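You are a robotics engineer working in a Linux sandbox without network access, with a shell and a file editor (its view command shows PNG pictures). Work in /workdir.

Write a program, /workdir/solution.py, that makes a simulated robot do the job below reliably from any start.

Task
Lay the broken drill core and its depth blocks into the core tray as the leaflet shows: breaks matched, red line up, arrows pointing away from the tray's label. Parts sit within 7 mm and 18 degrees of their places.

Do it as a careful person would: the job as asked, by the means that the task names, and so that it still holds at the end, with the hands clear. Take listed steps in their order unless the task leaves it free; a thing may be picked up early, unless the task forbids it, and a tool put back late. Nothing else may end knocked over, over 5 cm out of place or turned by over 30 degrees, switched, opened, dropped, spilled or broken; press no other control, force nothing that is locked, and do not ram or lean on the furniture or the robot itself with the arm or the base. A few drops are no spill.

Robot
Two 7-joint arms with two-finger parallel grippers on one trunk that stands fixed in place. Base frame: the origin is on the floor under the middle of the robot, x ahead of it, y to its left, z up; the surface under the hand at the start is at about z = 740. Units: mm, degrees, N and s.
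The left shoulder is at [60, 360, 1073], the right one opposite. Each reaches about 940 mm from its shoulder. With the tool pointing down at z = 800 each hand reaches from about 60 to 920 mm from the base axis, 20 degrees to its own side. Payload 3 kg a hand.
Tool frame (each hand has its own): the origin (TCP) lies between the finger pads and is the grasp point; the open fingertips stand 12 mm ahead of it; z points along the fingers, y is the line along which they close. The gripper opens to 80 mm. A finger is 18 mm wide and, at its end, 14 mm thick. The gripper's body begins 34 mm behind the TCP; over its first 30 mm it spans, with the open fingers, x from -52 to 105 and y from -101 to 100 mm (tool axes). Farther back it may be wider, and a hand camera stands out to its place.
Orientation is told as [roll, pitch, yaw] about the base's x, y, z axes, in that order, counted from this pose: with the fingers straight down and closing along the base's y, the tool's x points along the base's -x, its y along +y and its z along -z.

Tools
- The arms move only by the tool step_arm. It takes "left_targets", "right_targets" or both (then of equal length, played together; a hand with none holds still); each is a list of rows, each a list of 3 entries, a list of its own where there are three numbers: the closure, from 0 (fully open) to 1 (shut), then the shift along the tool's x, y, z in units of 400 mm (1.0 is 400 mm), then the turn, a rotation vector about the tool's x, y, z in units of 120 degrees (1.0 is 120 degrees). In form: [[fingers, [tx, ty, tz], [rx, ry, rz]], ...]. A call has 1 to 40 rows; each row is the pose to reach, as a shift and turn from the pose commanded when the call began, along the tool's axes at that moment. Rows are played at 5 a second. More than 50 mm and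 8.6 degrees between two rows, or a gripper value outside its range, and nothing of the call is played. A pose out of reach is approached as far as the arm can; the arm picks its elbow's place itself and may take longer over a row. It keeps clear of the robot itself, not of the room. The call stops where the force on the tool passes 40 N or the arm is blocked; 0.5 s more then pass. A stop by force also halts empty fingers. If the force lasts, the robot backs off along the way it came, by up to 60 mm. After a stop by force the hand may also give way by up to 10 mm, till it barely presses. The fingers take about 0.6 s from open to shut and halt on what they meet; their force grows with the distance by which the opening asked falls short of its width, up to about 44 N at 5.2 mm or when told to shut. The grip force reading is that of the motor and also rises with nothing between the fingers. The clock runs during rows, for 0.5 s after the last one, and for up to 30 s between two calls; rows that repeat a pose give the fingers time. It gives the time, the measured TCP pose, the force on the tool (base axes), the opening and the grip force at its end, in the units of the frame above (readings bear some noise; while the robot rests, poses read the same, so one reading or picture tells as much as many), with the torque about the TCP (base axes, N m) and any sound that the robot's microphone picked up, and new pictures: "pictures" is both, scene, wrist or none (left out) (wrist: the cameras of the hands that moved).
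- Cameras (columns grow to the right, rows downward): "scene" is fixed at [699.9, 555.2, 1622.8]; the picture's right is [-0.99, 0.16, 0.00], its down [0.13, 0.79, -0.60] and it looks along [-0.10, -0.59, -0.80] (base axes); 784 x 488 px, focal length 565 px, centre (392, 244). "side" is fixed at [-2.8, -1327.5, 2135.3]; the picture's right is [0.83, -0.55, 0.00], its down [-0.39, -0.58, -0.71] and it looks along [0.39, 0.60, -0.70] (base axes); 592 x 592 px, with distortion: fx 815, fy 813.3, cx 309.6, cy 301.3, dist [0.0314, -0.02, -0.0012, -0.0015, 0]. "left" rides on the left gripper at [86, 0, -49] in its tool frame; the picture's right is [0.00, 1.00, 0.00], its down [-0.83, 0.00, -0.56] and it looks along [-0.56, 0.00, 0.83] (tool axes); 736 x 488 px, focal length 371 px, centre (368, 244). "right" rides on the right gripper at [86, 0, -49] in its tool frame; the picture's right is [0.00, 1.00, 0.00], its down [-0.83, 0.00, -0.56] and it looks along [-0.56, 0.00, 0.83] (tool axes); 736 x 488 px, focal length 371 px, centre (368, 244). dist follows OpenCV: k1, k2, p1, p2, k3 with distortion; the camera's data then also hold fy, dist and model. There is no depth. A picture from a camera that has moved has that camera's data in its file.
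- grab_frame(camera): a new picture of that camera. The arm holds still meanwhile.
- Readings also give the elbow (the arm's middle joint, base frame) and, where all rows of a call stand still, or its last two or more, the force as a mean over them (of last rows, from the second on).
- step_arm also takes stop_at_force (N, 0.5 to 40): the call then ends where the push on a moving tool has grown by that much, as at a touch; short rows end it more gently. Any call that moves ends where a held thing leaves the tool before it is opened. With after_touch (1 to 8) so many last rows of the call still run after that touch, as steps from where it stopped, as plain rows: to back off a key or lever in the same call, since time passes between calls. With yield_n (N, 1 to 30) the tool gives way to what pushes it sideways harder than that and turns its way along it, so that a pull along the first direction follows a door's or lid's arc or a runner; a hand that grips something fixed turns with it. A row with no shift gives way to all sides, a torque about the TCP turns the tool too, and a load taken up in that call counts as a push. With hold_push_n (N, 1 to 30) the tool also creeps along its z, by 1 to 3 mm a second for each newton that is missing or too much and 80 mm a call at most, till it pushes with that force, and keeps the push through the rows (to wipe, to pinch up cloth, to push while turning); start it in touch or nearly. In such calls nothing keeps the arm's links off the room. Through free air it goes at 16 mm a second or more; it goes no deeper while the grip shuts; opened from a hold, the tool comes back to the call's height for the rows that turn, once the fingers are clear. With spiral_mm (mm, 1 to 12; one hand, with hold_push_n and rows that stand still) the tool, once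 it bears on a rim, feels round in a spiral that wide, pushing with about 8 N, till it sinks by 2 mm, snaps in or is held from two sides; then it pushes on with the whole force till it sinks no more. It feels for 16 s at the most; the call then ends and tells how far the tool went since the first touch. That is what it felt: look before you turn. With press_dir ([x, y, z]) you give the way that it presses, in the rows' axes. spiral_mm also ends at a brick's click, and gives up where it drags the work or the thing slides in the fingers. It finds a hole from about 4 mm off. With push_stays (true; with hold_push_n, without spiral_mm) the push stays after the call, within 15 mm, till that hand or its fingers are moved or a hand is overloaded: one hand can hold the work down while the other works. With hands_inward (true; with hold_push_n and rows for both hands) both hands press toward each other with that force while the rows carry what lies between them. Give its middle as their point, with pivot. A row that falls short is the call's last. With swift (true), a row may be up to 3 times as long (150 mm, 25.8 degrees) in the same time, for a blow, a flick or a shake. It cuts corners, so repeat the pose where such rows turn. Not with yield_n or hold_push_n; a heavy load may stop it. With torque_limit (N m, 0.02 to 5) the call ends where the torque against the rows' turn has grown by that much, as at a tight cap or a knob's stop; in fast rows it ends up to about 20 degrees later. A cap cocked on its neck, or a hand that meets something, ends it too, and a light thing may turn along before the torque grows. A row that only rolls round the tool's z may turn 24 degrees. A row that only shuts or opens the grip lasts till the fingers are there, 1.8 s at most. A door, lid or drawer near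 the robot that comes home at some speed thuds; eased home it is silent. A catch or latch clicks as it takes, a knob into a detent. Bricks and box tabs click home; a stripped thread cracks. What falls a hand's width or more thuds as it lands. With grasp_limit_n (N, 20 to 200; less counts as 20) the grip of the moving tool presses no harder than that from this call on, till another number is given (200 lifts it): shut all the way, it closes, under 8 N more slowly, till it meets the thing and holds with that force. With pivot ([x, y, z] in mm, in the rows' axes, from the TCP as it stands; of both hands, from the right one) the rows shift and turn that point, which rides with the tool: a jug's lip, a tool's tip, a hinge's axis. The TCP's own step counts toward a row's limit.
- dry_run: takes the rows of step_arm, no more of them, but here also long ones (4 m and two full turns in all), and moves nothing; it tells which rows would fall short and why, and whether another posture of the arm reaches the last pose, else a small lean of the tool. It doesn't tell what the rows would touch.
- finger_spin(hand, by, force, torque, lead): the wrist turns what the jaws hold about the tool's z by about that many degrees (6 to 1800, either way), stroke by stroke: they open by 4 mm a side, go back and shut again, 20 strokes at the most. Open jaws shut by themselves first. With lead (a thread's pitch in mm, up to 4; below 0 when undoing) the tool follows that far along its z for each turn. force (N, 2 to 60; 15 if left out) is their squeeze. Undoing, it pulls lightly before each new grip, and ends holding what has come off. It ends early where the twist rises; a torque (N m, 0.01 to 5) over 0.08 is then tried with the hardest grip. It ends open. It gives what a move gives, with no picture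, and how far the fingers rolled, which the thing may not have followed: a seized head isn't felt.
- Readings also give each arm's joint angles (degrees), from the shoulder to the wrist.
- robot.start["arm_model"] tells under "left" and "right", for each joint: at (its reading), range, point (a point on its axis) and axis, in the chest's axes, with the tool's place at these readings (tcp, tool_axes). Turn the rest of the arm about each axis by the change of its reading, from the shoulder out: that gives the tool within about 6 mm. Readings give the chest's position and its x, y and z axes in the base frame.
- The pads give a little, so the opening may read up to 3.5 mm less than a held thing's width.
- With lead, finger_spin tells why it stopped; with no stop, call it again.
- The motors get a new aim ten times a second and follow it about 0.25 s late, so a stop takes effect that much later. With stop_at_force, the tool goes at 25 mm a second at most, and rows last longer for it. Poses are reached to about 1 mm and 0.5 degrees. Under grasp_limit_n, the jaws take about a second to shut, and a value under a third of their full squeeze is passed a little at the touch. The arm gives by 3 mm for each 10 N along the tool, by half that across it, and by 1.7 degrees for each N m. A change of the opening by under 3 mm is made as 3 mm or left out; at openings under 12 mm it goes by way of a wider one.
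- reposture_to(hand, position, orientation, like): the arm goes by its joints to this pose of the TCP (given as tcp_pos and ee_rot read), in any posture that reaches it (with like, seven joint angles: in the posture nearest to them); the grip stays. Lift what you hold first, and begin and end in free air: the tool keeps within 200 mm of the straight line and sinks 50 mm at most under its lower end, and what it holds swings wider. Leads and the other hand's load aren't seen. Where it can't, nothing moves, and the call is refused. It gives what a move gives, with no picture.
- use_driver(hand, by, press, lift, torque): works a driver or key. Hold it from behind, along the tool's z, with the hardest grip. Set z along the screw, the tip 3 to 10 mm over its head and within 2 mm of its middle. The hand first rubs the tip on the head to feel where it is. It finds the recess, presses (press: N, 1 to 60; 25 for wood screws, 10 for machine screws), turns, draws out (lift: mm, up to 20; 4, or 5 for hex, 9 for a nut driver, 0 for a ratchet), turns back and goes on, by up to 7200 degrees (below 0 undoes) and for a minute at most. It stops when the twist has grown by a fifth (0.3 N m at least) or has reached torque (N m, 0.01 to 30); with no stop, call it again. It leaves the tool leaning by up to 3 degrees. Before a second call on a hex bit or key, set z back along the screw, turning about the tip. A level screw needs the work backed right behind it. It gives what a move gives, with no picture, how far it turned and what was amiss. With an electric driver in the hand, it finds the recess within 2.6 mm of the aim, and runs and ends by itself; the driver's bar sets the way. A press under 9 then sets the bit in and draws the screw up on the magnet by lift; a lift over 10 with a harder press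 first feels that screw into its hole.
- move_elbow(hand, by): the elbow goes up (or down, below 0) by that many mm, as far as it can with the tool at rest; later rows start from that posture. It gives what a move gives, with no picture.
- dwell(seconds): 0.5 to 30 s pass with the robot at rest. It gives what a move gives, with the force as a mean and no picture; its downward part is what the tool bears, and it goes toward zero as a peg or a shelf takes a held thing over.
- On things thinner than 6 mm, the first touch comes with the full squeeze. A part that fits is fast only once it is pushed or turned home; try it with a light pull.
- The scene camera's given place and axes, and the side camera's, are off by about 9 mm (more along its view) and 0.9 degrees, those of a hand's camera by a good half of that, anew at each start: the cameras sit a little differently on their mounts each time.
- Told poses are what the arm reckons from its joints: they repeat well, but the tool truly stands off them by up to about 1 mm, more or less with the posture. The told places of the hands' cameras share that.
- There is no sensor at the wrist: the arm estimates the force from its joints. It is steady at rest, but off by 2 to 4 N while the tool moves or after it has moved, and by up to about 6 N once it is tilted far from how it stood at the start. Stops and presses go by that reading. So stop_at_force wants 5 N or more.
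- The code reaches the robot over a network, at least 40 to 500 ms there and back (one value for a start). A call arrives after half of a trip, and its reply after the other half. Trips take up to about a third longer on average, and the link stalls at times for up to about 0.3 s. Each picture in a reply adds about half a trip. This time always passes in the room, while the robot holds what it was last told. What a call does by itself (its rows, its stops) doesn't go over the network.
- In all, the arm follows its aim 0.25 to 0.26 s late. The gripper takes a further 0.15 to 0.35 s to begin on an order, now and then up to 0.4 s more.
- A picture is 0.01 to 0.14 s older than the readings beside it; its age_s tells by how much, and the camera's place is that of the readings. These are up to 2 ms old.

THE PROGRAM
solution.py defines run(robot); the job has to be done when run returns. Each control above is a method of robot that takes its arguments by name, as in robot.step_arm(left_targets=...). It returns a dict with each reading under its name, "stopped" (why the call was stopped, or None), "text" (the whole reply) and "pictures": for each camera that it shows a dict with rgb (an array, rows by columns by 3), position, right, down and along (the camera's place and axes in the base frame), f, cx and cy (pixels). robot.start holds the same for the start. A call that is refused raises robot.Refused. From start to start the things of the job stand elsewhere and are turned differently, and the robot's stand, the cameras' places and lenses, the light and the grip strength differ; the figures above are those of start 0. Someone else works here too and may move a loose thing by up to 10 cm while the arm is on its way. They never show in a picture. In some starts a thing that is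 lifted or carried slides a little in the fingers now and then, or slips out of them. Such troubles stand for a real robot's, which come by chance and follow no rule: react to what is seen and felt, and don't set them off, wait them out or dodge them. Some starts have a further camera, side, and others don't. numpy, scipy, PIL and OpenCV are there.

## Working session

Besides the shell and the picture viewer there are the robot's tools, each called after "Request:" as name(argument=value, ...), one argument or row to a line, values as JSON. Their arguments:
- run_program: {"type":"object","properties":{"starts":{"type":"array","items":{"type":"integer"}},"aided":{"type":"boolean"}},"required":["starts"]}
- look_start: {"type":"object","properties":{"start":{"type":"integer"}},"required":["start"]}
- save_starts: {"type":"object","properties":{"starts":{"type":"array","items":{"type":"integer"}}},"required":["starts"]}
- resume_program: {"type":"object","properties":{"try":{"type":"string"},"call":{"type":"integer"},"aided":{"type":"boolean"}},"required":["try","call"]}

Start 0 reads:
clock: 0.0
left_tcp_pos: [520.9, 171.8, 983.0]
left_ee_rot: [0.0, 0.0, 0.1]
left_wrist_force: [0.0, 0.0, 0.0]
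left_ft_torque: [0.0, 0.0, 0.0]
left_finger_gap: 79.9
left_grasp_force: 0.1
left_joint angles: [17.5, -1.8, 4.8, 134.8, 0.2, 47.0, 22.1]
left_elbow: [127.0, 332.1, 1390.7]
right_tcp_pos: [497.7, -257.4, 1025.7]
right_ee_rot: [0.0, -0.1, 0.0]
right_wrist_force: [0.0, 0.0, 0.0]
right_ft_torque: [0.0, 0.0, 0.0]
right_finger_gap: 79.9
right_grasp_force: 0.0
right_joint angles: [6.0, -13.8, 7.0, 140.9, 2.1, 52.7, 11.6]
right_elbow: [63.1, -350.0, 1399.0]
chest position: [0.2, -0.1, 1072.9]
chest axes: [[1.0, 0.0004, 0.0], [-0.0004, 1.0, 0.0], [0.0, 0.0, 1.0]]
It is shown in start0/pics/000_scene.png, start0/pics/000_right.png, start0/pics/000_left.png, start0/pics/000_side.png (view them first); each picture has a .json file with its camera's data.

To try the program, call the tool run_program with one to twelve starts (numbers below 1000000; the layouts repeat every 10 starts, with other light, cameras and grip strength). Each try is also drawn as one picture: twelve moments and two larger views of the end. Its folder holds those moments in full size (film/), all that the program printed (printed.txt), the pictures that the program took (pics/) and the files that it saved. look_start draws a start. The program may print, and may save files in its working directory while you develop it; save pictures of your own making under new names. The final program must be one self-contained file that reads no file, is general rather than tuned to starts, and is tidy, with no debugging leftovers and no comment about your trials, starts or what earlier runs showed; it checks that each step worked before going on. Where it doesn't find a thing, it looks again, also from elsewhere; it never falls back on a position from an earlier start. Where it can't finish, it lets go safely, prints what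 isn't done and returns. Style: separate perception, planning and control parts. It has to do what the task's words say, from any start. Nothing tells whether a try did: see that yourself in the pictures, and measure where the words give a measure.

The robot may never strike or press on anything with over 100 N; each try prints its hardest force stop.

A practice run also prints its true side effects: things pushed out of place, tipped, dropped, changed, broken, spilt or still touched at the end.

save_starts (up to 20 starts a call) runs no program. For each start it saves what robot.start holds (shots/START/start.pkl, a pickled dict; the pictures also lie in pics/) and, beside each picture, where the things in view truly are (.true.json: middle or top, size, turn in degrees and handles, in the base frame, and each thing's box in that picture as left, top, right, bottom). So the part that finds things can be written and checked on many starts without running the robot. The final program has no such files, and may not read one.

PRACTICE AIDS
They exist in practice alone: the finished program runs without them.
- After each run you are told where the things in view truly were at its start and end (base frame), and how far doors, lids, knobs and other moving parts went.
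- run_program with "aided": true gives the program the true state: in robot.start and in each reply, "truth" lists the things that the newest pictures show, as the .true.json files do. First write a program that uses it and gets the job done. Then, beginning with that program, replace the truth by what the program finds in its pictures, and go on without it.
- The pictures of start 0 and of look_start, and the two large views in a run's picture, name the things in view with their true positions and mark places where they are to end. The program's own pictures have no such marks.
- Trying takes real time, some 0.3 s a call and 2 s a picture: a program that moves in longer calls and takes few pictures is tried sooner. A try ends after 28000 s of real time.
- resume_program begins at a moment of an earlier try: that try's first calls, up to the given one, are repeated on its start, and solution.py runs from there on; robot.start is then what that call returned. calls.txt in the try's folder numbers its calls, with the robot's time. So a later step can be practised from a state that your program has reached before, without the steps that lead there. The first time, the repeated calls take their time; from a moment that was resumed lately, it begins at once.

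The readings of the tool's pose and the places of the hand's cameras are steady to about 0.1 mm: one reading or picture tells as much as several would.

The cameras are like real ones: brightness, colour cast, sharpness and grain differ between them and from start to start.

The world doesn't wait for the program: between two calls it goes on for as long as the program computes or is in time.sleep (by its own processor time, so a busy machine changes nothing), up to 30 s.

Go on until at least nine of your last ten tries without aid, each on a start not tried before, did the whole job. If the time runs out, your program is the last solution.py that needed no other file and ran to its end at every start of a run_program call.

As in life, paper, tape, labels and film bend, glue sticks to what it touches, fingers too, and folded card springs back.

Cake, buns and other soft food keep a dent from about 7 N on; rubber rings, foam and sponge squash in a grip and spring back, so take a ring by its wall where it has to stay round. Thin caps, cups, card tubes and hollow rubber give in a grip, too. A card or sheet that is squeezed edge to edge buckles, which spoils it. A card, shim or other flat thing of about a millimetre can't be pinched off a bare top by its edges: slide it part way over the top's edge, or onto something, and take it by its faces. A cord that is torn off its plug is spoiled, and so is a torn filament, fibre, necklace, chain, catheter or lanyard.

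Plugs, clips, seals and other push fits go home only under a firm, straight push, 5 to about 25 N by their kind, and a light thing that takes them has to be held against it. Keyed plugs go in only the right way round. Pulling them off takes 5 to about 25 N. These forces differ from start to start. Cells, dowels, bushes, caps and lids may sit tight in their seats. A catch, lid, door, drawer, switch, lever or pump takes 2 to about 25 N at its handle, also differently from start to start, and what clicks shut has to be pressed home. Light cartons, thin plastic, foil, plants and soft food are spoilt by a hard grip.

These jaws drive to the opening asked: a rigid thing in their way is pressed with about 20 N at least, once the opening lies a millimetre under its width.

```bash
cd /workdir && ls -laR . | head -50 && cat start0/pics/*.json; nproc; free -g; python3 -c "import cv2,scipy,numpy,sys;print(cv2.__version__,scipy.__version__,numpy.__version__,sys.version)"
```

```text
.:
total 16
drwxr-xr-x  4 agent agent 4096 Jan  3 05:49 .
drwxr-xr-x 22 root  root  4096 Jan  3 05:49 ..
drwxr-xr-x  2 agent agent 4096 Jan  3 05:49 pics
drwxr-xr-x  3 agent agent 4096 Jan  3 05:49 start0

./pics:
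total 8
drwxr-xr-x 2 agent agent 4096 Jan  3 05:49 .
drwxr-xr-x 4 agent agent 4096 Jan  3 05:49 ..

./start0:
total 12
drwxr-xr-x 3 agent agent 4096 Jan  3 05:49 .
drwxr-xr-x 4 agent agent 4096 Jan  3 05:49 ..
drwxr-xr-x 2 agent agent 4096 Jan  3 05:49 pics

./start0/pics:
total 2064
drwxr-xr-x 2 agent agent   4096 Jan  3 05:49 .
drwxr-xr-x 3 agent agent   4096 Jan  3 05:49 ..
-rw-r--r-- 1 agent agent    192 Jan  1  1970 000_left.json
-rw-r--r-- 1 agent agent 507313 Jan  1  1970 000_left.png
-rw-r--r-- 1 agent agent    194 Jan  1  1970 000_right.json
-rw-r--r-- 1 agent agent 448411 Jan  1  1970 000_right.png
-rw-r--r-- 1 agent agent    193 Jan  1  1970 000_scene.json
-rw-r--r-- 1 agent agent 580038 Jan  1  1970 000_scene.png
-rw-r--r-- 1 agent agent    275 Jan  1  1970 000_side.json
-rw-r--r-- 1 agent agent 548352 Jan  1  1970 000_side.png
{"position": [433.5, 172.3, 1033.4], "right": [-0.0021, 1.0, 0.0005], "down": [0.8269, 0.0014, 0.5622], "along": [0.5622, 0.0016, -0.8269], "f": 370.6, "cx": 368.0, "cy": 244.0, "age_s": 0.03}{"position": [412.7, -256.5, 1073.8], "right": [-0.0014, 1.0, 0.0012], "down": [0.8267, 0.0005, 0.5626], "along": [0.5626, 0.0018, -0.8267], "f": 370.6, "cx": 368.0, "cy": 244.0, "age_s": 0.028}{"position": [699.9, 555.2, 1622.8], "right": [-0.9865, 0.164, 0.0], "down": [0.131, 0.7875, -0.6022], "along": [-0.0988, -0.5941, -0.7983], "f": 564.7, "cx": 392.0, "cy": 244.0, "age_s": 0.09}{"position": [-2.8, -1327.5, 2135.3], "right": [0.8349, -0.5503, 0.0], "down": [-0.3851, -0.5843, -0.7144], "along": [0.3931, 0.5965, -0.6998], "f": 815.0, "cx": 309.6, "cy": 301.3, "fy": 813.3, "dist": [0.0314, -0.02, -0.0012, -0.0015, 0], "model": "radial", "age_s": 0.064}2
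               total        used        free      shared  buff/cache   available
Mem:               3           0           3           0           0           3
Swap:              0           0           0
4.12.0 1.16.1 2.3.5 3.13.15 (main, Aug  5 2026, 12:25:43) [GCC 15.3.0]
```

View /workdir/start0/pics/000_scene.png

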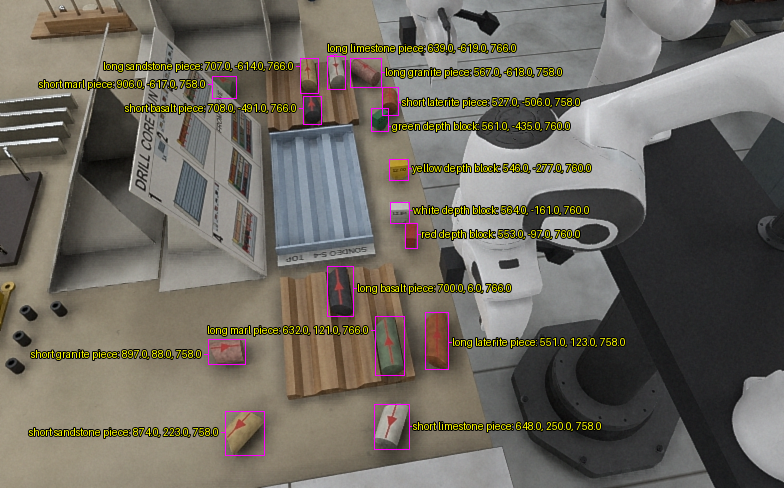

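View /workdir/start0/pics/000_right.png

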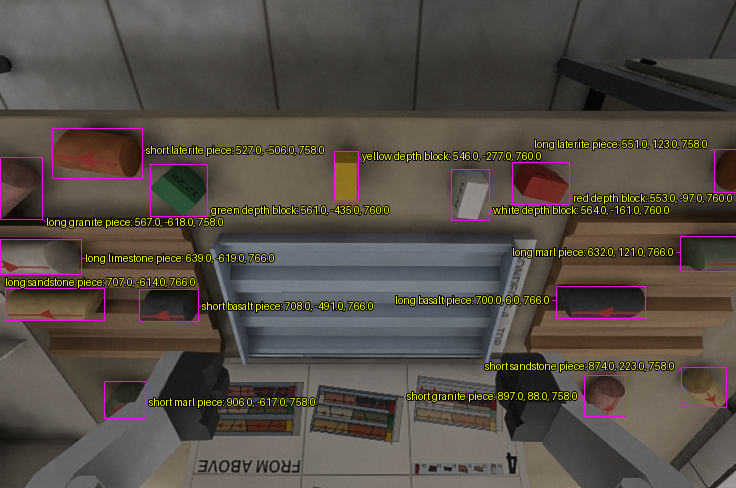

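View /workdir/start0/pics/000_left.png

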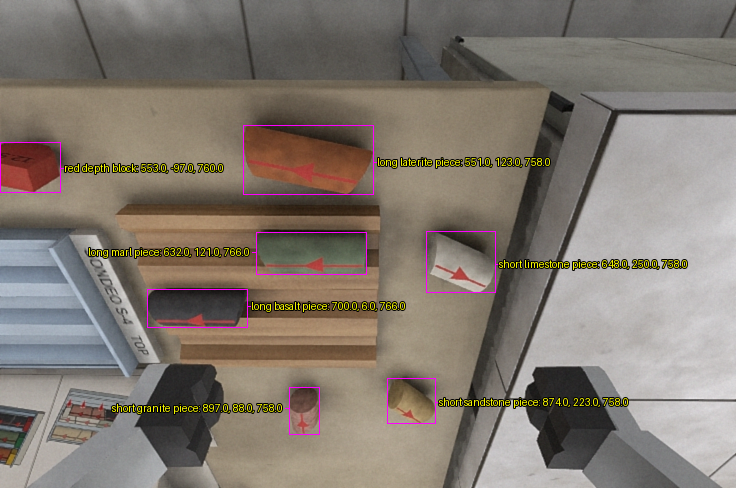

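View /workdir/start0/pics/000_side.png

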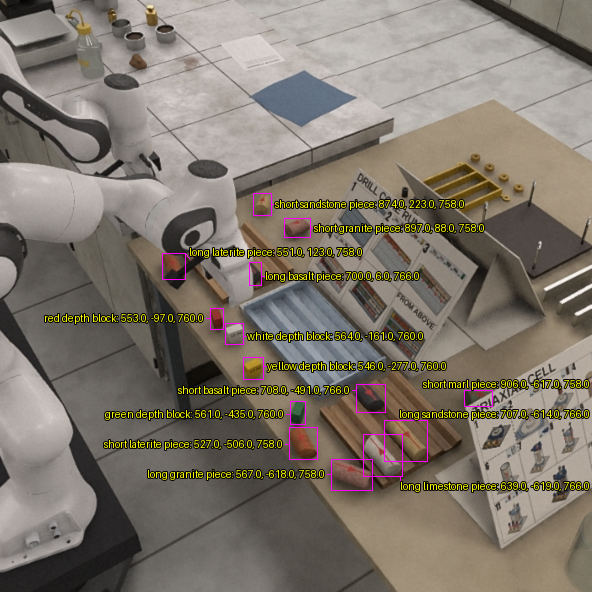

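Request:
save_starts(
  starts=[0,1,2,3,4,5,6,7,8,9,10,11,12,13,14,15,16,17,18,19],
)

```text
shots/0: start.pkl, pics/000_scene.true.json, pics/000_right.true.json, pics/000_left.true.json, pics/000_side.true.json
shots/1: start.pkl, pics/000_scene.true.json, pics/000_right.true.json, pics/000_left.true.json, pics/000_side.true.json
shots/2: start.pkl, pics/000_scene.true.json, pics/000_right.true.json, pics/000_left.true.json, pics/000_side.true.json
shots/3: start.pkl, pics/000_scene.true.json, pics/000_right.true.json, pics/000_left.true.json, pics/000_side.true.json
shots/4: start.pkl, pics/000_scene.true.json, pics/000_right.true.json, pics/000_left.true.json, pics/000_side.true.json
shots/5: start.pkl, pics/000_scene.true.json, pics/000_right.true.json, pics/000_left.true.json, pics/000_side.true.json
shots/6: start.pkl, pics/000_scene.true.json, pics/000_right.true.json, pics/000_left.true.json, pics/000_side.true.json
shots/7: start.pkl, pics/000_scene.true.json, pics/000_right.true.json, pics/000_left.true.json, pics/000_side.true.json
shots/8: start.pkl, pics/000_scene.true.json, pics/000_right.true.json, pics/000_left.true.json, pics/000_side.true.json
shots/9: start.pkl, pics/000_scene.true.json, pics/000_right.true.json, pics/000_left.true.json, pics/000_side.true.json
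shots/10: start.pkl, pics/000_scene.true.json, pics/000_right.true.json, pics/000_left.true.json, pics/000_side.true.json
shots/11: start.pkl, pics/000_scene.true.json, pics/000_right.true.json, pics/000_left.true.json, pics/000_side.true.json
shots/12: start.pkl, pics/000_scene.true.json, pics/000_right.true.json, pics/000_left.true.json, pics/000_side.true.json
shots/13: start.pkl, pics/000_scene.true.json, pics/000_right.true.json, pics/000_left.true.json, pics/000_side.true.json
shots/14: start.pkl, pics/000_scene.true.json, pics/000_right.true.json, pics/000_left.true.json, pics/000_side.true.json
shots/15: start.pkl, pics/000_scene.true.json, pics/000_right.true.json, pics/000_left.true.json, pics/000_side.true.json
shots/16: start.pkl, pics/000_scene.true.json, pics/000_right.true.json, pics/000_left.true.json, pics/000_side.true.json
shots/17: start.pkl, pics/000_scene.true.json, pics/000_right.true.json, pics/000_left.true.json, pics/000_side.true.json
shots/18: start.pkl, pics/000_scene.true.json, pics/000_right.true.json, pics/000_left.true.json, pics/000_side.true.json
shots/19: start.pkl, pics/000_scene.true.json, pics/000_right.true.json, pics/000_left.true.json, pics/000_side.true.json
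```

```bash
cd /workdir && ls shots/0 shots/0/pics; cat shots/0/pics/000_scene.true.json; python3 -c "
import pickle
d=pickle.load(open('shots/0/start.pkl','rb'))
for k,v in d.items():
    if k=='pictures':
        for c,p in v.items(): print(c,{a:(b if a!='rgb' else (b.shape,b.dtype)) for a,b in p.items()})
    else: print(k,repr(v))
"
```

```text
shots/0:
pics
start.pkl

shots/0/pics:
000_left.json
000_left.png
000_left.true.json
000_right.json
000_right.png
000_right.true.json
000_scene.json
000_scene.png
000_scene.true.json
000_side.json
000_side.png
000_side.true.json
{"time_s": 0.0, "things": [{"name": "yellow depth block", "centre": [546.0, -277.0, 760.0], "size": [20.0, 37.0, 40.0], "yaw": -91.0, "tilt": 0, "foot_top_z": [740.0, 780.0], "box": [389, 159, 408, 180]}, {"name": "short laterite piece", "centre": [527.0, -506.0, 758.0], "size": [65.0, 36.0, 36.0], "yaw": -99.0, "tilt": 0, "foot_top_z": [740.0, 776.0], "box": [382, 87, 398, 115]}, {"name": "long laterite piece", "centre": [551.0, 123.0, 758.0], "size": [96.0, 36.0, 36.0], "yaw": -102.0, "tilt": 0, "foot_top_z": [740.0, 776.0], "box": [425, 312, 448, 369]}, {"name": "short sandstone piece", "centre": [874.0, 223.0, 758.0], "size": [64.0, 36.0, 36.0], "yaw": 43.0, "tilt": 0, "foot_top_z": [740.0, 776.0], "box": [225, 411, 264, 455]}, {"name": "long sandstone piece", "centre": [707.0, -614.0, 766.0], "size": [96.0, 36.0, 36.0], "yaw": -91.0, "tilt": 0, "foot_top_z": [748.0, 784.0], "box": [300, 58, 318, 93]}, {"name": "green depth block", "centre": [561.0, -435.0, 760.0], "size": [20.0, 37.0, 40.0], "yaw": -51.0, "tilt": 0, "foot_top_z": [740.0, 780.0], "box": [371, 108, 388, 131]}, {"name": "long marl piece", "centre": [632.0, 121.0, 766.0], "size": [94.0, 36.0, 36.0], "yaw": -90.0, "tilt": 0, "foot_top_z":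 [748.0, 784.0], "box": [375, 316, 404, 375]}, {"name": "short marl piece", "centre": [906.0, -617.0, 758.0], "size": [66.0, 36.0, 36.0], "yaw": -39.0, "tilt": 0, "foot_top_z": [740.0, 776.0], "box": [212, 76, 236, 98]}, {"name": "long limestone piece", "centre": [639.0, -619.0, 766.0], "size": [93.0, 36.0, 36.0], "yaw": 89.0, "tilt": 0, "foot_top_z": [748.0, 784.0], "box": [327, 56, 345, 89]}, {"name": "short limestone piece", "centre": [648.0, 250.0, 758.0], "size": [64.0, 36.0, 36.0], "yaw": 63.0, "tilt": 0, "foot_top_z": [740.0, 776.0], "box": [374, 404, 409, 449]}, {"name": "red depth block", "centre": [553.0, -97.0, 760.0], "size": [20.0, 37.0, 40.0], "yaw": 167.0, "tilt": 0, "foot_top_z": [740.0, 780.0], "box": [405, 223, 417, 248]}, {"name": "short basalt piece", "centre": [708.0, -491.0, 766.0], "size": [58.0, 36.0, 36.0], "yaw": -91.0, "tilt": 0, "foot_top_z": [748.0, 784.0], "box": [303, 96, 321, 124]}, {"name": "long basalt piece", "centre": [700.0, 6.0, 766.0], "size": [92.0, 36.0, 36.0], "yaw": -90.0, "tilt": 0, "foot_top_z": [748.0, 784.0], "box": [327, 266, 353, 316]}, {"name": "short granite piece", "centre": [897.0, 88.0, 758.0], "size": [61.0, 36.0, 36.0], "yaw": 178.0, "tilt": 0, "foot_top_z": [740.0, 776.0], "box": [208, 339, 245, 364]}, {"name": "long granite piece", "centre": [567.0, -618.0, 758.0], "size": [80.0, 36.0, 36.0], "yaw": -57.0, "tilt": 0, "foot_top_z": [740.0, 776.0], "box": [350, 58, 381, 87]}, {"name": "white depth block", "centre": [564.0, -161.0, 760.0], "size": [20.0, 37.0, 40.0], "yaw": 83.0, "tilt": 0, "foot_top_z": [740.0, 780.0], "box": [390, 202, 409, 223]}]}stopped None
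text 'clock: 0.0\nleft_tcp_pos: [520.9, 171.8, 983.0]\nleft_ee_rot: [0.0, 0.0, 0.1]\nleft_wrist_force: [0.0, 0.0, 0.0]\nleft_ft_torque: [0.0, 0.0, 0.0]\nleft_finger_gap: 79.9\nleft_grasp_force: 0.1\nleft_joint angles: [17.5, -1.8, 4.8, 134.8, 0.2, 47.0, 22.1]\nleft_elbow: [127.0, 332.1, 1390.7]\nright_tcp_pos: [497.7, -257.4, 1025.7]\nright_ee_rot: [0.0, -0.1, 0.0]\nright_wrist_force: [0.0, 0.0, 0.0]\nright_ft_torque: [0.0, 0.0, 0.0]\nright_finger_gap: 79.9\nright_grasp_force: 0.0\nright_joint angles: [6.0, -13.8, 7.0, 140.9, 2.1, 52.7, 11.6]\nright_elbow: [63.1, -350.0, 1399.0]\nchest position: [0.2, -0.1, 1072.9]\nchest axes: [[1.0, 0.0004, 0.0], [-0.0004, 1.0, 0.0], [0.0, 0.0, 1.0]]'
clock 0.0
left_tcp_pos [520.9, 171.8, 983.0]
left_ee_rot [0.0, 0.0, 0.1]
left_wrist_force [0.0, 0.0, 0.0]
left_ft_torque [0.0, 0.0, 0.0]
left_finger_gap 79.9
left_grasp_force 0.1
left_joint angles [17.5, -1.8, 4.8, 134.8, 0.2, 47.0, 22.1]
left_elbow [127.0, 332.1, 1390.7]
right_tcp_pos [497.7, -257.4, 1025.7]
right_ee_rot [0.0, -0.1, 0.0]
right_wrist_force [0.0, 0.0, 0.0]
right_ft_torque [0.0, 0.0, 0.0]
right_finger_gap 79.9
right_grasp_force 0.0
right_joint angles [6.0, -13.8, 7.0, 140.9, 2.1, 52.7, 11.6]
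right_elbow [63.1, -350.0, 1399.0]
chest position [0.2, -0.1, 1072.9]
chest axes [[1.0, 0.0004, 0.0], [-0.0004, 1.0, 0.0], [0.0, 0.0, 1.0]]
scene {'position': array([ 699.9,  555.2, 1622.8]), 'right': array([-0.9865,  0.164 ,  0.    ]), 'down': array([ 0.131 ,  0.7875, -0.6022]), 'along': array([-0.0988, -0.5941, -0.7983]), 'f': 564.7, 'cx': 392.0, 'cy': 244.0, 'age_s': 0.09, 'rgb': ((488, 784, 3), dtype('uint8'))}
right {'position': array([ 412.7, -256.5, 1073.8]), 'right': array([-0.0014,  1.    ,  0.0012]), 'down': array([8.267e-01, 5.000e-04, 5.626e-01]), 'along': array([ 0.5626,  0.0018, -0.8267]), 'f': 370.6, 'cx': 368.0, 'cy': 244.0, 'age_s': 0.028, 'rgb': ((488, 736, 3), dtype('uint8'))}
left {'position': array([ 433.5,  172.3, 1033.4]), 'right': array([-2.1e-03,  1.0e+00,  5.0e-04]), 'down': array([0.8269, 0.0014, 0.5622]), 'along': array([ 0.5622,  0.0016, -0.8269]), 'f': 370.6, 'cx': 368.0, 'cy': 244.0, 'age_s': 0.03, 'rgb': ((488, 736, 3), dtype('uint8'))}
side {'position': array([   -2.8, -1327.5,  2135.3]), 'right': array([ 0.8349, -0.5503,  0.    ]), 'down': array([-0.3851, -0.5843, -0.7144]), 'along': array([ 0.3931,  0.5965, -0.6998]), 'f': 815.0, 'cx': 309.6, 'cy': 301.3, 'fy': 813.3, 'dist': array([ 0.0314, -0.02  , -0.0012, -0.0015,  0.    ]), 'model': 'radial', 'age_s': 0.064, 'rgb': ((592, 592, 3), dtype('uint8'))}
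arm_model {'left': {'at': [17.46, -1.78, 4.76, 134.76, 0.22, 46.98, 22.1], 'range': [[-164.0, 164.0], [-99.0, 99.0], [-164.0, 164.0], [6.0, 174.0], [-164.0, 164.0], [-33.0, 179.0], [-209.0, 119.0]], 'point': [[60.0, 360.0, 0.0], [60.0, 360.0, 0.0], [50.6, 362.9, 315.8], [127.0, 331.8, 318.4], [439.3, 204.8, 117.0], [439.3, 204.8, 117.0], [520.9, 171.7, 10.0]], 'axis': [[0.0, 0.0, -1.0], [0.3, 0.9539, 0.0], [0.0296, -0.0093, -0.9995], [0.3781, 0.9258, 0.0026], [-0.6779, 0.2749, 0.6818], [0.3756, 0.9268, -0.0003], [-0.0005, 0.0005, 1.0]], 'slides': [False, False, False, False, False, False, False], 'tcp': [521.0, 171.6, -90.0], 'tool_axes': [[-1.0, -0.0007, -0.0005], [-0.0007, 1.0, -0.0005], [0.0005, -0.0005, -1.0]]}, 'right': {'at': [6.05, -13.75, 6.99, 140.91, 2.09, 52.7, 11.58], 'range': [[-164.0, 164.0], [-99.0, 99.0], [-164.0, 164.0], [6.0, 174.0], [-164.0, 164.0], [-33.0, 179.0], [-209.0, 119.0]], 'point': [[60.0, -360.0, 0.0], [60.0, -360.0, 0.0], [-14.7, -367.9, 306.9], [63.3, -349.6, 326.4], [411.1, -275.3, 159.7], [411.1, -275.3, 159.7], [497.4, -257.6, 52.7]], 'axis': [[0.0, 0.0, 1.0], [-0.1054, 0.9944, 0.0], [-0.2364, -0.025, 0.9713], [-0.2221, 0.9746, -0.0289], [0.7799, 0.1597, -0.6052], [-0.2006, 0.9797, 0.0001], [0.0009, 0.0002, -1.0]], 'slides': [False, False, False, False, False, False, False], 'tcp': [497.5, -257.6, -47.3], 'tool_axes': [[-1.0, 0.0001, -0.0009], [0.0001, 1.0, 0.0002], [0.0009, 0.0002, -1.0]]}}
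```

```bash
cd /workdir && mkdir -p v && cat > mont.py <<'E'
import pickle,cv2,numpy as np,sys
def mont(ims,cols):
    h=max(i.shape[0] for i in ims);w=max(i.shape[1] for i in ims)
    rows=(len(ims)+cols-1)//cols
    M=np.zeros((rows*h,cols*w,3),np.uint8)
    for k,i in enumerate(ims):
        M[k//cols*h:k//cols*h+i.shape[0],k%cols*w:k%cols*w+i.shape[1]]=i
    return M
def save(n,im): cv2.imwrite(n,np.ascontiguousarray(im[...,::-1]))
if __name__=='__main__':
    for cam in ['scene','side']:
        for a,b in [(0,6),(6,12)]:
            ims=[]
            for s in range(a,b):
                d=pickle.load(open(f'shots/{s}/start.pkl','rb'))
                if cam in d['pictures']:
                    im=d['pictures'][cam]['rgb'].copy(); cv2.putText(im,str(s),(5,25),0,1,(255,255,0),2); ims.append(im)
            save(f'v/{cam}_{a}.png',mont(ims,2 if cam=='scene' else 3))
E
python3 mont.py; python3 - <<'E'
import pickle,json,glob
for s in range(20):
    d=pickle.load(open(f'shots/{s}/start.pkl','rb'))
    print(s,d['left_tcp_pos'],d['right_tcp_pos'],d['chest position'],d['pictures']['scene']['position'],d['pictures']['scene']['f'],d['pictures']['left']['f'],d['pictures']['right']['f'],[ (c,p['rgb'].shape, 'dist' in p) for c,p in d['pictures'].items()])
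for s in range(12):
    T={}
    for f in glob.glob(f'shots/{s}/pics/*.true.json'):
        for t in json.load(open(f))['things']: T[t['name']]=t
    print('start',s,len(T))
    for n in sorted(T):
        t=T[n];print('  ',n,t['centre'],t['size'],t['yaw'],t['tilt'],{k:v for k,v in t.items() if k not in('name','centre','size','yaw','tilt','box','foot_top_z')})
E
```

```text
0 [520.9, 171.8, 983.0] [497.7, -257.4, 1025.7] [0.2, -0.1, 1072.9] [ 699.9  555.2 1622.8] 564.7 370.6 370.6 [('scene', (488, 784, 3), False), ('right', (488, 736, 3), False), ('left', (488, 736, 3), False), ('side', (592, 592, 3), True)]
1 [572.3, 365.5, 1079.1] [406.0, -60.1, 1072.8] [-0.0, -0.1, 1073.1] [  289.8 -1035.2  1729.8] 632.8 370.6 370.6 [('scene', (488, 784, 3), False), ('right', (488, 736, 3), False), ('left', (488, 736, 3), False), ('side', (592, 592, 3), True)]
2 [506.6, 332.8, 1062.0] [601.4, -159.5, 1046.2] [-0.1, 0.1, 1073.1] [  47.6 -748.1 1469. ] 629.8 370.6 370.6 [('scene', (488, 784, 3), False), ('right', (488, 736, 3), False), ('left', (488, 736, 3), False), ('side', (592, 592, 3), True)]
3 [613.5, 322.9, 1058.6] [571.0, -278.1, 983.7] [-0.0, 0.1, 1073.0] [ 183.2  589.9 1414. ] 670.4 370.6 370.6 [('scene', (488, 784, 3), False), ('right', (488, 736, 3), False), ('left', (488, 736, 3), False), ('side', (592, 592, 3), True)]
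4 [555.0, 336.7, 1014.9] [512.9, -190.4, 992.6] [-0.0, -0.1, 1073.0] [ -421.2 -1173.8  1852.5] 670.4 370.6 370.6 [('scene', (488, 784, 3), False), ('right', (488, 736, 3), False), ('left', (488, 736, 3), False), ('side', (592, 592, 3), True)]
5 [517.4, 224.5, 1070.6] [526.2, -277.0, 1038.7] [-0.2, -0.0, 1072.8] [  39.4 -980.5 1877.7] 610.2 370.6 370.6 [('scene', (488, 784, 3), False), ('right', (488, 736, 3), False), ('left', (488, 736, 3), False), ('side', (592, 592, 3), True)]
6 [625.5, 271.9, 1063.0] [569.9, -284.6, 995.2] [0.1, -0.0, 1073.2] [1145.1 -377.8 1721.7] 463.3 370.6 370.6 [('scene', (488, 784, 3), False), ('right', (488, 736, 3), False), ('left', (488, 736, 3), False), ('side', (592, 592, 3), True)]
7 [505.8, 213.0, 1050.3] [524.5, -168.1, 1062.6] [-0.1, -0.0, 1073.0] [ 168.9 -830.3 1489.6] 629.6 370.6 370.6 [('scene', (488, 784, 3), False), ('right', (488, 736, 3), False), ('left', (488, 736, 3), False), ('side', (592, 592, 3), True)]
8 [476.8, 317.6, 1028.8] [511.9, -130.4, 1031.2] [0.0, -0.1, 1073.0] [ 356.6 -824.5 1445. ] 581.4 370.6 370.6 [('scene', (488, 784, 3), False), ('right', (488, 736, 3), False), ('left', (488, 736, 3), False), ('side', (592, 592, 3), True)]
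9 [556.4, 347.7, 1028.8] [587.1, -103.1, 1007.1] [0.2, 0.1, 1073.0] [1187.6 -120.6 1714.4] 491.5 370.6 370.6 [('scene', (488, 784, 3), False), ('right', (488, 736, 3), False), ('left', (488, 736, 3), False), ('side', (592, 592, 3), True)]
10 [504.7, 176.1, 1021.5] [639.5, -275.7, 1045.5] [0.1, 0.1, 1073.0] [1257.9 -409.1 1694.9] 508.6 370.6 370.6 [('scene', (488, 784, 3), False), ('right', (488, 736, 3), False), ('left', (488, 736, 3), False), ('side', (592, 592, 3), True)]
11 [482.3, 340.7, 988.5] [557.8, -118.6, 1025.3] [-0.1, -0.0, 1073.1] [ 243.2 -768.1 1439.9] 486.3 370.6 370.6 [('scene', (488, 784, 3), False), ('right', (488, 736, 3), False), ('left', (488, 736, 3), False), ('side', (592, 592, 3), True)]
12 [556.1, 367.8, 1026.2] [536.2, -190.5, 1005.1] [-0.1, 0.0, 1073.0] [1363.   110.7 1562.3] 615.1 370.6 370.6 [('scene', (488, 784, 3), False), ('right', (488, 736, 3), False), ('left', (488, 736, 3), False), ('side', (592, 592, 3), True)]
13 [634.9, 225.7, 1032.1] [556.1, -196.8, 1064.6] [-0.0, -0.1, 1073.1] [ 231.5 -841.4 1530.1] 563.4 370.6 370.6 [('scene', (488, 784, 3), False), ('right', (488, 736, 3), False), ('left', (488, 736, 3), False), ('side', (592, 592, 3), True)]
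14 [595.4, 262.3, 1031.7] [607.6, -273.5, 1059.0] [-0.0, 0.1, 1073.0] [ 198.  -855.  1454.7] 555.1 370.6 370.6 [('scene', (488, 784, 3), False), ('right', (488, 736, 3), False), ('left', (488, 736, 3), False), ('side', (592, 592, 3), True)]
15 [465.6, 232.1, 1034.7] [618.0, -320.4, 1014.7] [0.0, 0.3, 1073.0] [1348.5 -198.4 1602.3] 590.1 370.6 370.6 [('scene', (488, 784, 3), False), ('right', (488, 736, 3), False), ('left', (488, 736, 3), False), ('side', (592, 592, 3), True)]
16 [551.6, 208.6, 1074.3] [563.8, -275.9, 1046.8] [0.1, -0.1, 1072.9] [ 303.2 -845.8 1537.3] 561.9 370.6 370.6 [('scene', (488, 784, 3), False), ('right', (488, 736, 3), False), ('left', (488, 736, 3), False), ('side', (592, 592, 3), True)]
17 [582.0, 242.5, 1036.3] [616.9, -163.8, 1032.9] [0.1, 0.1, 1072.9] [1187.9  192.  1686.1] 548.5 370.6 370.6 [('scene', (488, 784, 3), False), ('right', (488, 736, 3), False), ('left', (488, 736, 3), False), ('side', (592, 592, 3), True)]
18 [480.3, 308.3, 1010.7] [623.3, -223.1, 1034.9] [-0.1, 0.1, 1073.1] [1034.5  382.  1678.3] 568.9 370.6 370.6 [('scene', (488, 784, 3), False), ('right', (488, 736, 3), False), ('left', (488, 736, 3), False), ('side', (592, 592, 3), True)]
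19 [478.8, 346.1, 1075.5] [572.5, -157.9, 1001.7] [0.1, 0.0, 1073.0] [1284.1   96.2 1638.8] 641.1 370.6 370.6 [('scene', (488, 784, 3), False), ('right', (488, 736, 3), False), ('left', (488, 736, 3), False), ('side', (592, 592, 3), True)]
start 0 16
   green depth block [561.0, -435.0, 760.0] [20.0, 37.0, 40.0] -51.0 0 {}
   long basalt piece [700.0, 6.0, 766.0] [92.0, 36.0, 36.0] -90.0 0 {}
   long granite piece [567.0, -618.0, 758.0] [80.0, 36.0, 36.0] -57.0 0 {}
   long laterite piece [551.0, 123.0, 758.0] [96.0, 36.0, 36.0] -102.0 0 {}
   long limestone piece [639.0, -619.0, 766.0] [93.0, 36.0, 36.0] 89.0 0 {}
   long marl piece [632.0, 121.0, 766.0] [94.0, 36.0, 36.0] -90.0 0 {}
   long sandstone piece [707.0, -614.0, 766.0] [96.0, 36.0, 36.0] -91.0 0 {}
   red depth block [553.0, -97.0, 760.0] [20.0, 37.0, 40.0] 167.0 0 {}
   short basalt piece [708.0, -491.0, 766.0] [58.0, 36.0, 36.0] -91.0 0 {}
   short granite piece [897.0, 88.0, 758.0] [61.0, 36.0, 36.0] 178.0 0 {}
   short laterite piece [527.0, -506.0, 758.0] [65.0, 36.0, 36.0] -99.0 0 {}
   short limestone piece [648.0, 250.0, 758.0] [64.0, 36.0, 36.0] 63.0 0 {}
   short marl piece [906.0, -617.0, 758.0] [66.0, 36.0, 36.0] -39.0 0 {}
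   short sandstone piece [874.0, 223.0, 758.0] [64.0, 36.0, 36.0] 43.0 0 {}
   white depth block [564.0, -161.0, 760.0] [20.0, 37.0, 40.0] 83.0 0 {}
   yellow depth block [546.0, -277.0, 760.0] [20.0, 37.0, 40.0] -91.0 0 {}
start 1 16
   green depth block [600.0, 8.0, 760.0] [20.0, 37.0, 40.0] -39.0 0 {}
   long basalt piece [760.0, 203.0, 766.0] [92.0, 36.0, 36.0] -90.0 0 {}
   long granite piece [818.0, -306.0, 766.0] [80.0, 36.0, 36.0] -90.0 0 {}
   long laterite piece [905.0, 194.0, 758.0] [96.0, 36.0, 36.0] 165.0 0 {}
   long limestone piece [618.0, -528.0, 758.0] [93.0, 36.0, 36.0] -16.0 0 {}
   long marl piece [692.0, 319.0, 766.0] [94.0, 36.0, 36.0] -90.0 0 {}
   long sandstone piece [588.0, -395.0, 758.0] [96.0, 36.0, 36.0] 87.0 0 {}
   red depth block [593.0, -254.0, 760.0] [20.0, 37.0, 40.0] 81.0 0 {}
   short basalt piece [926.0, -366.0, 758.0] [58.0, 36.0, 36.0] 81.0 0 {}
   short granite piece [689.0, 435.0, 758.0] [61.0, 36.0, 36.0] -160.0 0 {}
   short laterite piece [682.0, -300.0, 766.0] [65.0, 36.0, 36.0] -90.0 0 {}
   short limestone piece [605.0, 266.0, 758.0] [64.0, 36.0, 36.0] -61.0 0 {}
   short marl piece [818.0, -439.0, 766.0] [66.0, 36.0, 36.0] -90.0 0 {}
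   short sandstone piece [919.0, 297.0, 758.0] [64.0, 36.0, 36.0] 98.0 0 {}
   white depth block [601.0, 103.0, 760.0] [20.0, 37.0, 40.0] -24.0 0 {}
   yellow depth block [581.0, -92.0, 760.0] [20.0, 37.0, 40.0] -27.0 0 {}
start 2 16
   green depth block [535.0, -2.0, 760.0] [20.0, 37.0, 40.0] 164.0 0 {}
   long basalt piece [700.0, 156.0, 766.0] [92.0, 36.0, 36.0] -90.0 0 {}
   long granite piece [547.0, -532.0, 758.0] [80.0, 36.0, 36.0] -175.0 0 {}
   long laterite piece [554.0, 113.0, 758.0] [96.0, 36.0, 36.0] -68.0 0 {}
   long limestone piece [551.0, -436.0, 758.0] [93.0, 36.0, 36.0] -174.0 0 {}
   long marl piece [550.0, 235.0, 758.0] [94.0, 36.0, 36.0] -13.0 0 {}
   long sandstone piece [700.0, -470.0, 766.0] [96.0, 36.0, 36.0] -90.0 0 {}
   red depth block [541.0, -203.0, 760.0] [20.0, 37.0, 40.0] 148.0 0 {}
   short basalt piece [700.0, -347.0, 766.0] [58.0, 36.0, 36.0] -90.0 0 {}
   short granite piece [768.0, 290.0, 766.0] [61.0, 36.0, 36.0] 90.0 0 {}
   short laterite piece [654.0, -594.0, 758.0] [65.0, 36.0, 36.0] -168.0 0 {}
   short limestone piece [848.0, 369.0, 758.0] [64.0, 36.0, 36.0] -54.0 0 {}
   short marl piece [550.0, -336.0, 758.0] [66.0, 36.0, 36.0] -122.0 0 {}
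   short sandstone piece [850.0, 179.0, 758.0] [64.0, 36.0, 36.0] -175.0 0 {}
   white depth block [586.0, -84.0, 760.0] [20.0, 37.0, 40.0] -100.0 0 {}
   yellow depth block [583.0, -144.0, 760.0] [20.0, 37.0, 40.0] -170.0 0 {}
start 3 16
   green depth block [607.0, 122.0, 760.0] [20.0, 37.0, 40.0] 31.0 0 {}
   long basalt piece [750.0, 106.0, 766.0] [92.0, 36.0, 36.0] -90.0 0 {}
   long granite piece [607.0, -423.0, 758.0] [80.0, 36.0, 36.0] 71.0 0 {}
   long laterite piece [749.0, 337.0, 758.0] [96.0, 36.0, 36.0] 142.0 0 {}
   long limestone piece [666.0, -654.0, 758.0] [93.0, 36.0, 36.0] -28.0 0 {}
   long marl piece [682.0, 221.0, 766.0] [94.0, 36.0, 36.0] -90.0 0 {}
   long sandstone piece [750.0, -519.0, 766.0] [96.0, 36.0, 36.0] -90.0 0 {}
   red depth block [622.0, -286.0, 760.0] [20.0, 37.0, 40.0] 164.0 0 {}
   short basalt piece [750.0, -397.0, 766.0] [58.0, 36.0, 36.0] -90.0 0 {}
   short granite piece [915.0, 209.0, 758.0] [61.0, 36.0, 36.0] -78.0 0 {}
   short laterite piece [905.0, -544.0, 758.0] [65.0, 36.0, 36.0] -172.0 0 {}
   short limestone piece [601.0, 245.0, 758.0] [64.0, 36.0, 36.0] 179.0 0 {}
   short marl piece [818.0, -539.0, 766.0] [66.0, 36.0, 36.0] -90.0 0 {}
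   short sandstone piece [635.0, -16.0, 758.0] [64.0, 36.0, 36.0] -107.0 0 {}
   white depth block [593.0, -100.0, 760.0] [20.0, 37.0, 40.0] 134.0 0 {}
   yellow depth block [588.0, -174.0, 760.0] [20.0, 37.0, 40.0] 167.0 0 {}
start 4 16
   green depth block [581.0, -10.0, 760.0] [20.0, 37.0, 40.0] -46.0 0 {}
   long basalt piece [716.0, 183.0, 766.0] [92.0, 36.0, 36.0] -90.0 0 {}
   long granite piece [768.0, -355.0, 766.0] [80.0, 36.0, 36.0] -90.0 0 {}
   long laterite piece [861.0, 276.0, 758.0] [96.0, 36.0, 36.0] -123.0 0 {}
   long limestone piece [865.0, -376.0, 758.0] [93.0, 36.0, 36.0] 2.0 0 {}
   long marl piece [648.0, 298.0, 766.0] [94.0, 36.0, 36.0] -90.0 0 {}
   long sandstone piece [637.0, -600.0, 758.0] [96.0, 36.0, 36.0] -27.0 0 {}
   red depth block [546.0, -73.0, 760.0] [20.0, 37.0, 40.0] -156.0 0 {}
   short basalt piece [558.0, -460.0, 758.0] [58.0, 36.0, 36.0] -90.0 0 {}
   short granite piece [784.0, 317.0, 766.0] [61.0, 36.0, 36.0] 90.0 0 {}
   short laterite piece [550.0, -373.0, 758.0] [65.0, 36.0, 36.0] -57.0 0 {}
   short limestone piece [561.0, 143.0, 758.0] [64.0, 36.0, 36.0] 155.0 0 {}
   short marl piece [858.0, -456.0, 758.0] [66.0, 36.0, 36.0] 82.0 0 {}
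   short sandstone piece [648.0, 172.0, 766.0] [64.0, 36.0, 36.0] 90.0 0 {}
   white depth block [542.0, -230.0, 760.0] [20.0, 37.0, 40.0] -86.0 0 {}
   yellow depth block [581.0, -176.0, 760.0] [20.0, 37.0, 40.0] -174.0 0 {}
start 5 16
   green depth block [570.0, -151.0, 760.0] [20.0, 37.0, 40.0] 103.0 0 {}
   long basalt piece [570.0, 162.0, 758.0] [92.0, 36.0, 36.0] 65.0 25 {}
   long granite piece [555.0, -531.0, 758.0] [80.0, 36.0, 36.0] 121.0 0 {}
   long laterite piece [895.0, 81.0, 758.0] [96.0, 36.0, 36.0] 19.0 0 {}
   long limestone piece [632.0, -626.0, 766.0] [93.0, 36.0, 36.0] 90.0 0 {}
   long marl piece [632.0, 121.0, 766.0] [94.0, 36.0, 36.0] -90.0 0 {}
   long sandstone piece [700.0, -619.0, 766.0] [96.0, 36.0, 36.0] -90.0 0 {}
   red depth block [562.0, -656.0, 760.0] [20.0, 37.0, 40.0] -104.0 0 {}
   short basalt piece [700.0, -497.0, 766.0] [58.0, 36.0, 36.0] -90.0 0 {}
   short granite piece [652.0, 250.0, 758.0] [61.0, 36.0, 36.0] 33.0 0 {}
   short laterite piece [581.0, -748.0, 758.0] [65.0, 36.0, 36.0] -174.0 0 {}
   short limestone piece [900.0, 192.0, 758.0] [64.0, 36.0, 36.0] 58.0 0 {}
   short marl piece [892.0, -640.0, 758.0] [66.0, 36.0, 36.0] 95.0 0 {}
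   short sandstone piece [557.0, -74.0, 758.0] [64.0, 36.0, 36.0] 178.0 0 {}
   white depth block [559.0, 79.0, 760.0] [20.0, 37.0, 40.0] -66.0 0 {}
   yellow depth block [566.0, -201.0, 760.0] [20.0, 37.0, 40.0] -7.0 0 {}
start 6 16
   green depth block [589.0, -8.0, 760.0] [20.0, 37.0, 40.0] -93.0 0 {}
   long basalt piece [700.0, 106.0, 766.0] [92.0, 36.0, 36.0] -90.0 0 {}
   long granite piece [612.0, -605.0, 758.0] [80.0, 36.0, 36.0] 164.0 0 {}
   long laterite piece [642.0, 342.0, 758.0] [96.0, 36.0, 36.0] -17.0 0 {}
   long limestone piece [549.0, -422.0, 758.0] [93.0, 36.0, 36.0] 168.0 0 {}
   long marl piece [544.0, 90.0, 758.0] [94.0, 36.0, 36.0] 98.0 0 {}
   long sandstone piece [700.0, -519.0, 766.0] [96.0, 36.0, 36.0] -90.0 0 {}
   red depth block [529.0, -261.0, 760.0] [20.0, 37.0, 40.0] 28.0 0 {}
   short basalt piece [700.0, -397.0, 766.0] [58.0, 36.0, 36.0] -90.0 0 {}
   short granite piece [802.0, 342.0, 758.0] [61.0, 36.0, 36.0] -107.0 0 {}
   short laterite piece [893.0, -456.0, 758.0] [65.0, 36.0, 36.0] 47.0 0 {}
   short limestone piece [543.0, 222.0, 758.0] [64.0, 36.0, 36.0] 178.0 0 {}
   short marl piece [768.0, -539.0, 766.0] [66.0, 36.0, 36.0] -90.0 0 {}
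   short sandstone piece [568.0, -101.0, 758.0] [64.0, 36.0, 36.0] -13.0 0 {}
   white depth block [541.0, -173.0, 760.0] [20.0, 37.0, 40.0] 146.0 0 {}
   yellow depth block [586.0, -280.0, 760.0] [20.0, 37.0, 40.0] -35.0 0 {}
start 7 16
   green depth block [541.0, -53.0, 760.0] [20.0, 37.0, 40.0] -92.0 0 {}
   long basalt piece [700.0, 106.0, 766.0] [92.0, 36.0, 36.0] -90.0 0 {}
   long granite piece [768.0, -405.0, 766.0] [80.0, 36.0, 36.0] -90.0 0 {}
   long laterite piece [548.0, 293.0, 758.0] [96.0, 36.0, 36.0] -125.0 0 {}
   long limestone piece [632.0, -526.0, 766.0] [93.0, 36.0, 36.0] 90.0 0 {}
   long marl piece [632.0, 221.0, 766.0] [94.0, 36.0, 36.0] -90.0 0 {}
   long sandstone piece [548.0, -486.0, 758.0] [96.0, 36.0, 36.0] -52.0 0 {}
   red depth block [564.0, 39.0, 760.0] [20.0, 37.0, 40.0] 5.0 0 {}
   short basalt piece [700.0, -397.0, 766.0] [58.0, 36.0, 36.0] -90.0 0 {}
   short granite piece [768.0, 240.0, 766.0] [61.0, 36.0, 36.0] 90.0 0 {}
   short laterite piece [549.0, -389.0, 758.0] [65.0, 36.0, 36.0] -38.0 0 {}
   short limestone piece [858.0, 323.0, 758.0] [64.0, 36.0, 36.0] 88.0 0 {}
   short marl piece [877.0, -532.0, 758.0] [66.0, 36.0, 36.0] -83.0 0 {}
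   short sandstone piece [537.0, 156.0, 758.0] [64.0, 36.0, 36.0] -127.0 0 {}
   white depth block [548.0, -266.0, 760.0] [20.0, 37.0, 40.0] 92.0 0 {}
   yellow depth block [552.0, -144.0, 760.0] [20.0, 37.0, 40.0] 154.0 0 {}
start 8 16
   green depth block [577.0, -87.0, 760.0] [20.0, 37.0, 40.0] -150.0 0 {}
   long basalt piece [715.0, 221.0, 766.0] [92.0, 36.0, 36.0] -87.0 0 {}
   long granite piece [769.0, -280.0, 766.0] [80.0, 36.0, 36.0] 90.0 2 {}
   long laterite piece [782.0, 230.0, 766.0] [96.0, 36.0, 36.0] -87.0 0 {}
   long limestone piece [632.0, -426.0, 766.0] [93.0, 36.0, 36.0] 90.0 0 {}
   long marl piece [872.0, 279.0, 758.0] [94.0, 36.0, 36.0] -92.0 0 {}
   long sandstone piece [700.0, -419.0, 766.0] [96.0, 36.0, 36.0] -90.0 0 {}
   red depth block [551.0, -142.0, 760.0] [20.0, 37.0, 40.0] -77.0 0 {}
   short basalt piece [551.0, -416.0, 758.0] [58.0, 36.0, 36.0] 65.0 0 {}
   short granite piece [775.0, 359.0, 766.0] [61.0, 36.0, 36.0] 93.0 0 {}
   short laterite piece [560.0, -237.0, 758.0] [65.0, 36.0, 36.0] 165.0 0 {}
   short limestone piece [541.0, 237.0, 758.0] [64.0, 36.0, 36.0] 17.0 0 {}
   short marl piece [846.0, -437.0, 758.0] [66.0, 36.0, 36.0] 88.0 0 {}
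   short sandstone piece [562.0, 103.0, 758.0] [64.0, 36.0, 36.0] 60.0 0 {}
   white depth block [542.0, -314.0, 760.0] [20.0, 37.0, 40.0] 55.0 0 {}
   yellow depth block [592.0, -19.0, 760.0] [20.0, 37.0, 40.0] -16.0 0 {}
start 9 16
   green depth block [553.0, 55.0, 760.0] [20.0, 37.0, 40.0] -25.0 0 {}
   long basalt piece [921.0, 272.0, 758.0] [92.0, 36.0, 36.0] -88.0 90 {}
   long granite piece [768.0, -305.0, 766.0] [80.0, 36.0, 36.0] -90.0 0 {}
   long laterite piece [557.0, 163.0, 758.0] [96.0, 36.0, 36.0] -108.0 0 {}
   long limestone piece [547.0, -460.0, 758.0] [93.0, 36.0, 36.0] -123.0 0 {}
   long marl piece [687.0, 446.0, 758.0] [94.0, 36.0, 36.0] 108.0 0 {}
   long sandstone piece [700.0, -419.0, 766.0] [96.0, 36.0, 36.0] -90.0 0 {}
   red depth block [569.0, -207.0, 760.0] [20.0, 37.0, 40.0] 47.0 0 {}
   short basalt piece [547.0, -118.0, 758.0] [58.0, 36.0, 36.0] -107.0 0 {}
   short granite piece [850.0, 193.0, 758.0] [61.0, 36.0, 36.0] 178.0 0 {}
   short laterite piece [632.0, -300.0, 766.0] [65.0, 36.0, 36.0] -90.0 0 {}
   short limestone piece [545.0, 309.0, 758.0] [64.0, 36.0, 36.0] -86.0 0 {}
   short marl piece [951.0, -344.0, 758.0] [66.0, 36.0, 36.0] -109.0 0 {}
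   short sandstone piece [632.0, 195.0, 766.0] [64.0, 36.0, 36.0] 90.0 0 {}
   white depth block [561.0, -16.0, 760.0] [20.0, 37.0, 40.0] -38.0 0 {}
   yellow depth block [543.0, -304.0, 760.0] [20.0, 37.0, 40.0] -26.0 0 {}
start 10 16
   green depth block [561.0, -435.0, 760.0] [20.0, 37.0, 40.0] -51.0 0 {}
   long basalt piece [700.0, 6.0, 766.0] [92.0, 36.0, 36.0] -90.0 0 {}
   long granite piece [567.0, -618.0, 758.0] [80.0, 36.0, 36.0] -57.0 0 {}
   long laterite piece [551.0, 123.0, 758.0] [96.0, 36.0, 36.0] -102.0 0 {}
   long limestone piece [639.0, -620.0, 766.0] [93.0, 36.0, 36.0] 89.0 0 {}
   long marl piece [632.0, 121.0, 766.0] [94.0, 36.0, 36.0] -90.0 0 {}
   long sandstone piece [707.0, -614.0, 766.0] [96.0, 36.0, 36.0] -91.0 0 {}
   red depth block [553.0, -97.0, 760.0] [20.0, 37.0, 40.0] 167.0 0 {}
   short basalt piece [708.0, -491.0, 766.0] [58.0, 36.0, 36.0] -91.0 0 {}
   short granite piece [897.0, 88.0, 758.0] [61.0, 36.0, 36.0] 178.0 0 {}
   short laterite piece [527.0, -506.0, 758.0] [65.0, 36.0, 36.0] -99.0 0 {}
   short limestone piece [648.0, 249.0, 758.0] [64.0, 36.0, 36.0] 63.0 0 {}
   short marl piece [906.0, -618.0, 758.0] [66.0, 36.0, 36.0] -39.0 0 {}
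   short sandstone piece [874.0, 223.0, 758.0] [64.0, 36.0, 36.0] 43.0 0 {}
   white depth block [564.0, -161.0, 760.0] [20.0, 37.0, 40.0] 83.0 0 {}
   yellow depth block [546.0, -277.0, 760.0] [20.0, 37.0, 40.0] -91.0 0 {}
start 11 16
   green depth block [600.0, 8.0, 760.0] [20.0, 37.0, 40.0] -39.0 0 {}
   long basalt piece [760.0, 204.0, 766.0] [92.0, 36.0, 36.0] -90.0 0 {}
   long granite piece [818.0, -305.0, 766.0] [80.0, 36.0, 36.0] -90.0 0 {}
   long laterite piece [905.0, 194.0, 758.0] [96.0, 36.0, 36.0] 165.0 0 {}
   long limestone piece [618.0, -528.0, 758.0] [93.0, 36.0, 36.0] -16.0 0 {}
   long marl piece [692.0, 319.0, 766.0] [94.0, 36.0, 36.0] -90.0 0 {}
   long sandstone piece [588.0, -395.0, 758.0] [96.0, 36.0, 36.0] 87.0 0 {}
   red depth block [593.0, -254.0, 760.0] [20.0, 37.0, 40.0] 81.0 0 {}
   short basalt piece [926.0, -366.0, 758.0] [58.0, 36.0, 36.0] 81.0 0 {}
   short granite piece [689.0, 435.0, 758.0] [61.0, 36.0, 36.0] -160.0 0 {}
   short laterite piece [682.0, -300.0, 766.0] [65.0, 36.0, 36.0] -90.0 0 {}
   short limestone piece [604.0, 266.0, 758.0] [64.0, 36.0, 36.0] -61.0 0 {}
   short marl piece [818.0, -439.0, 766.0] [66.0, 36.0, 36.0] -90.0 0 {}
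   short sandstone piece [919.0, 297.0, 758.0] [64.0, 36.0, 36.0] 98.0 0 {}
   white depth block [601.0, 103.0, 760.0] [20.0, 37.0, 40.0] -24.0 0 {}
   yellow depth block [581.0, -92.0, 760.0] [20.0, 37.0, 40.0] -27.0 0 {}
```

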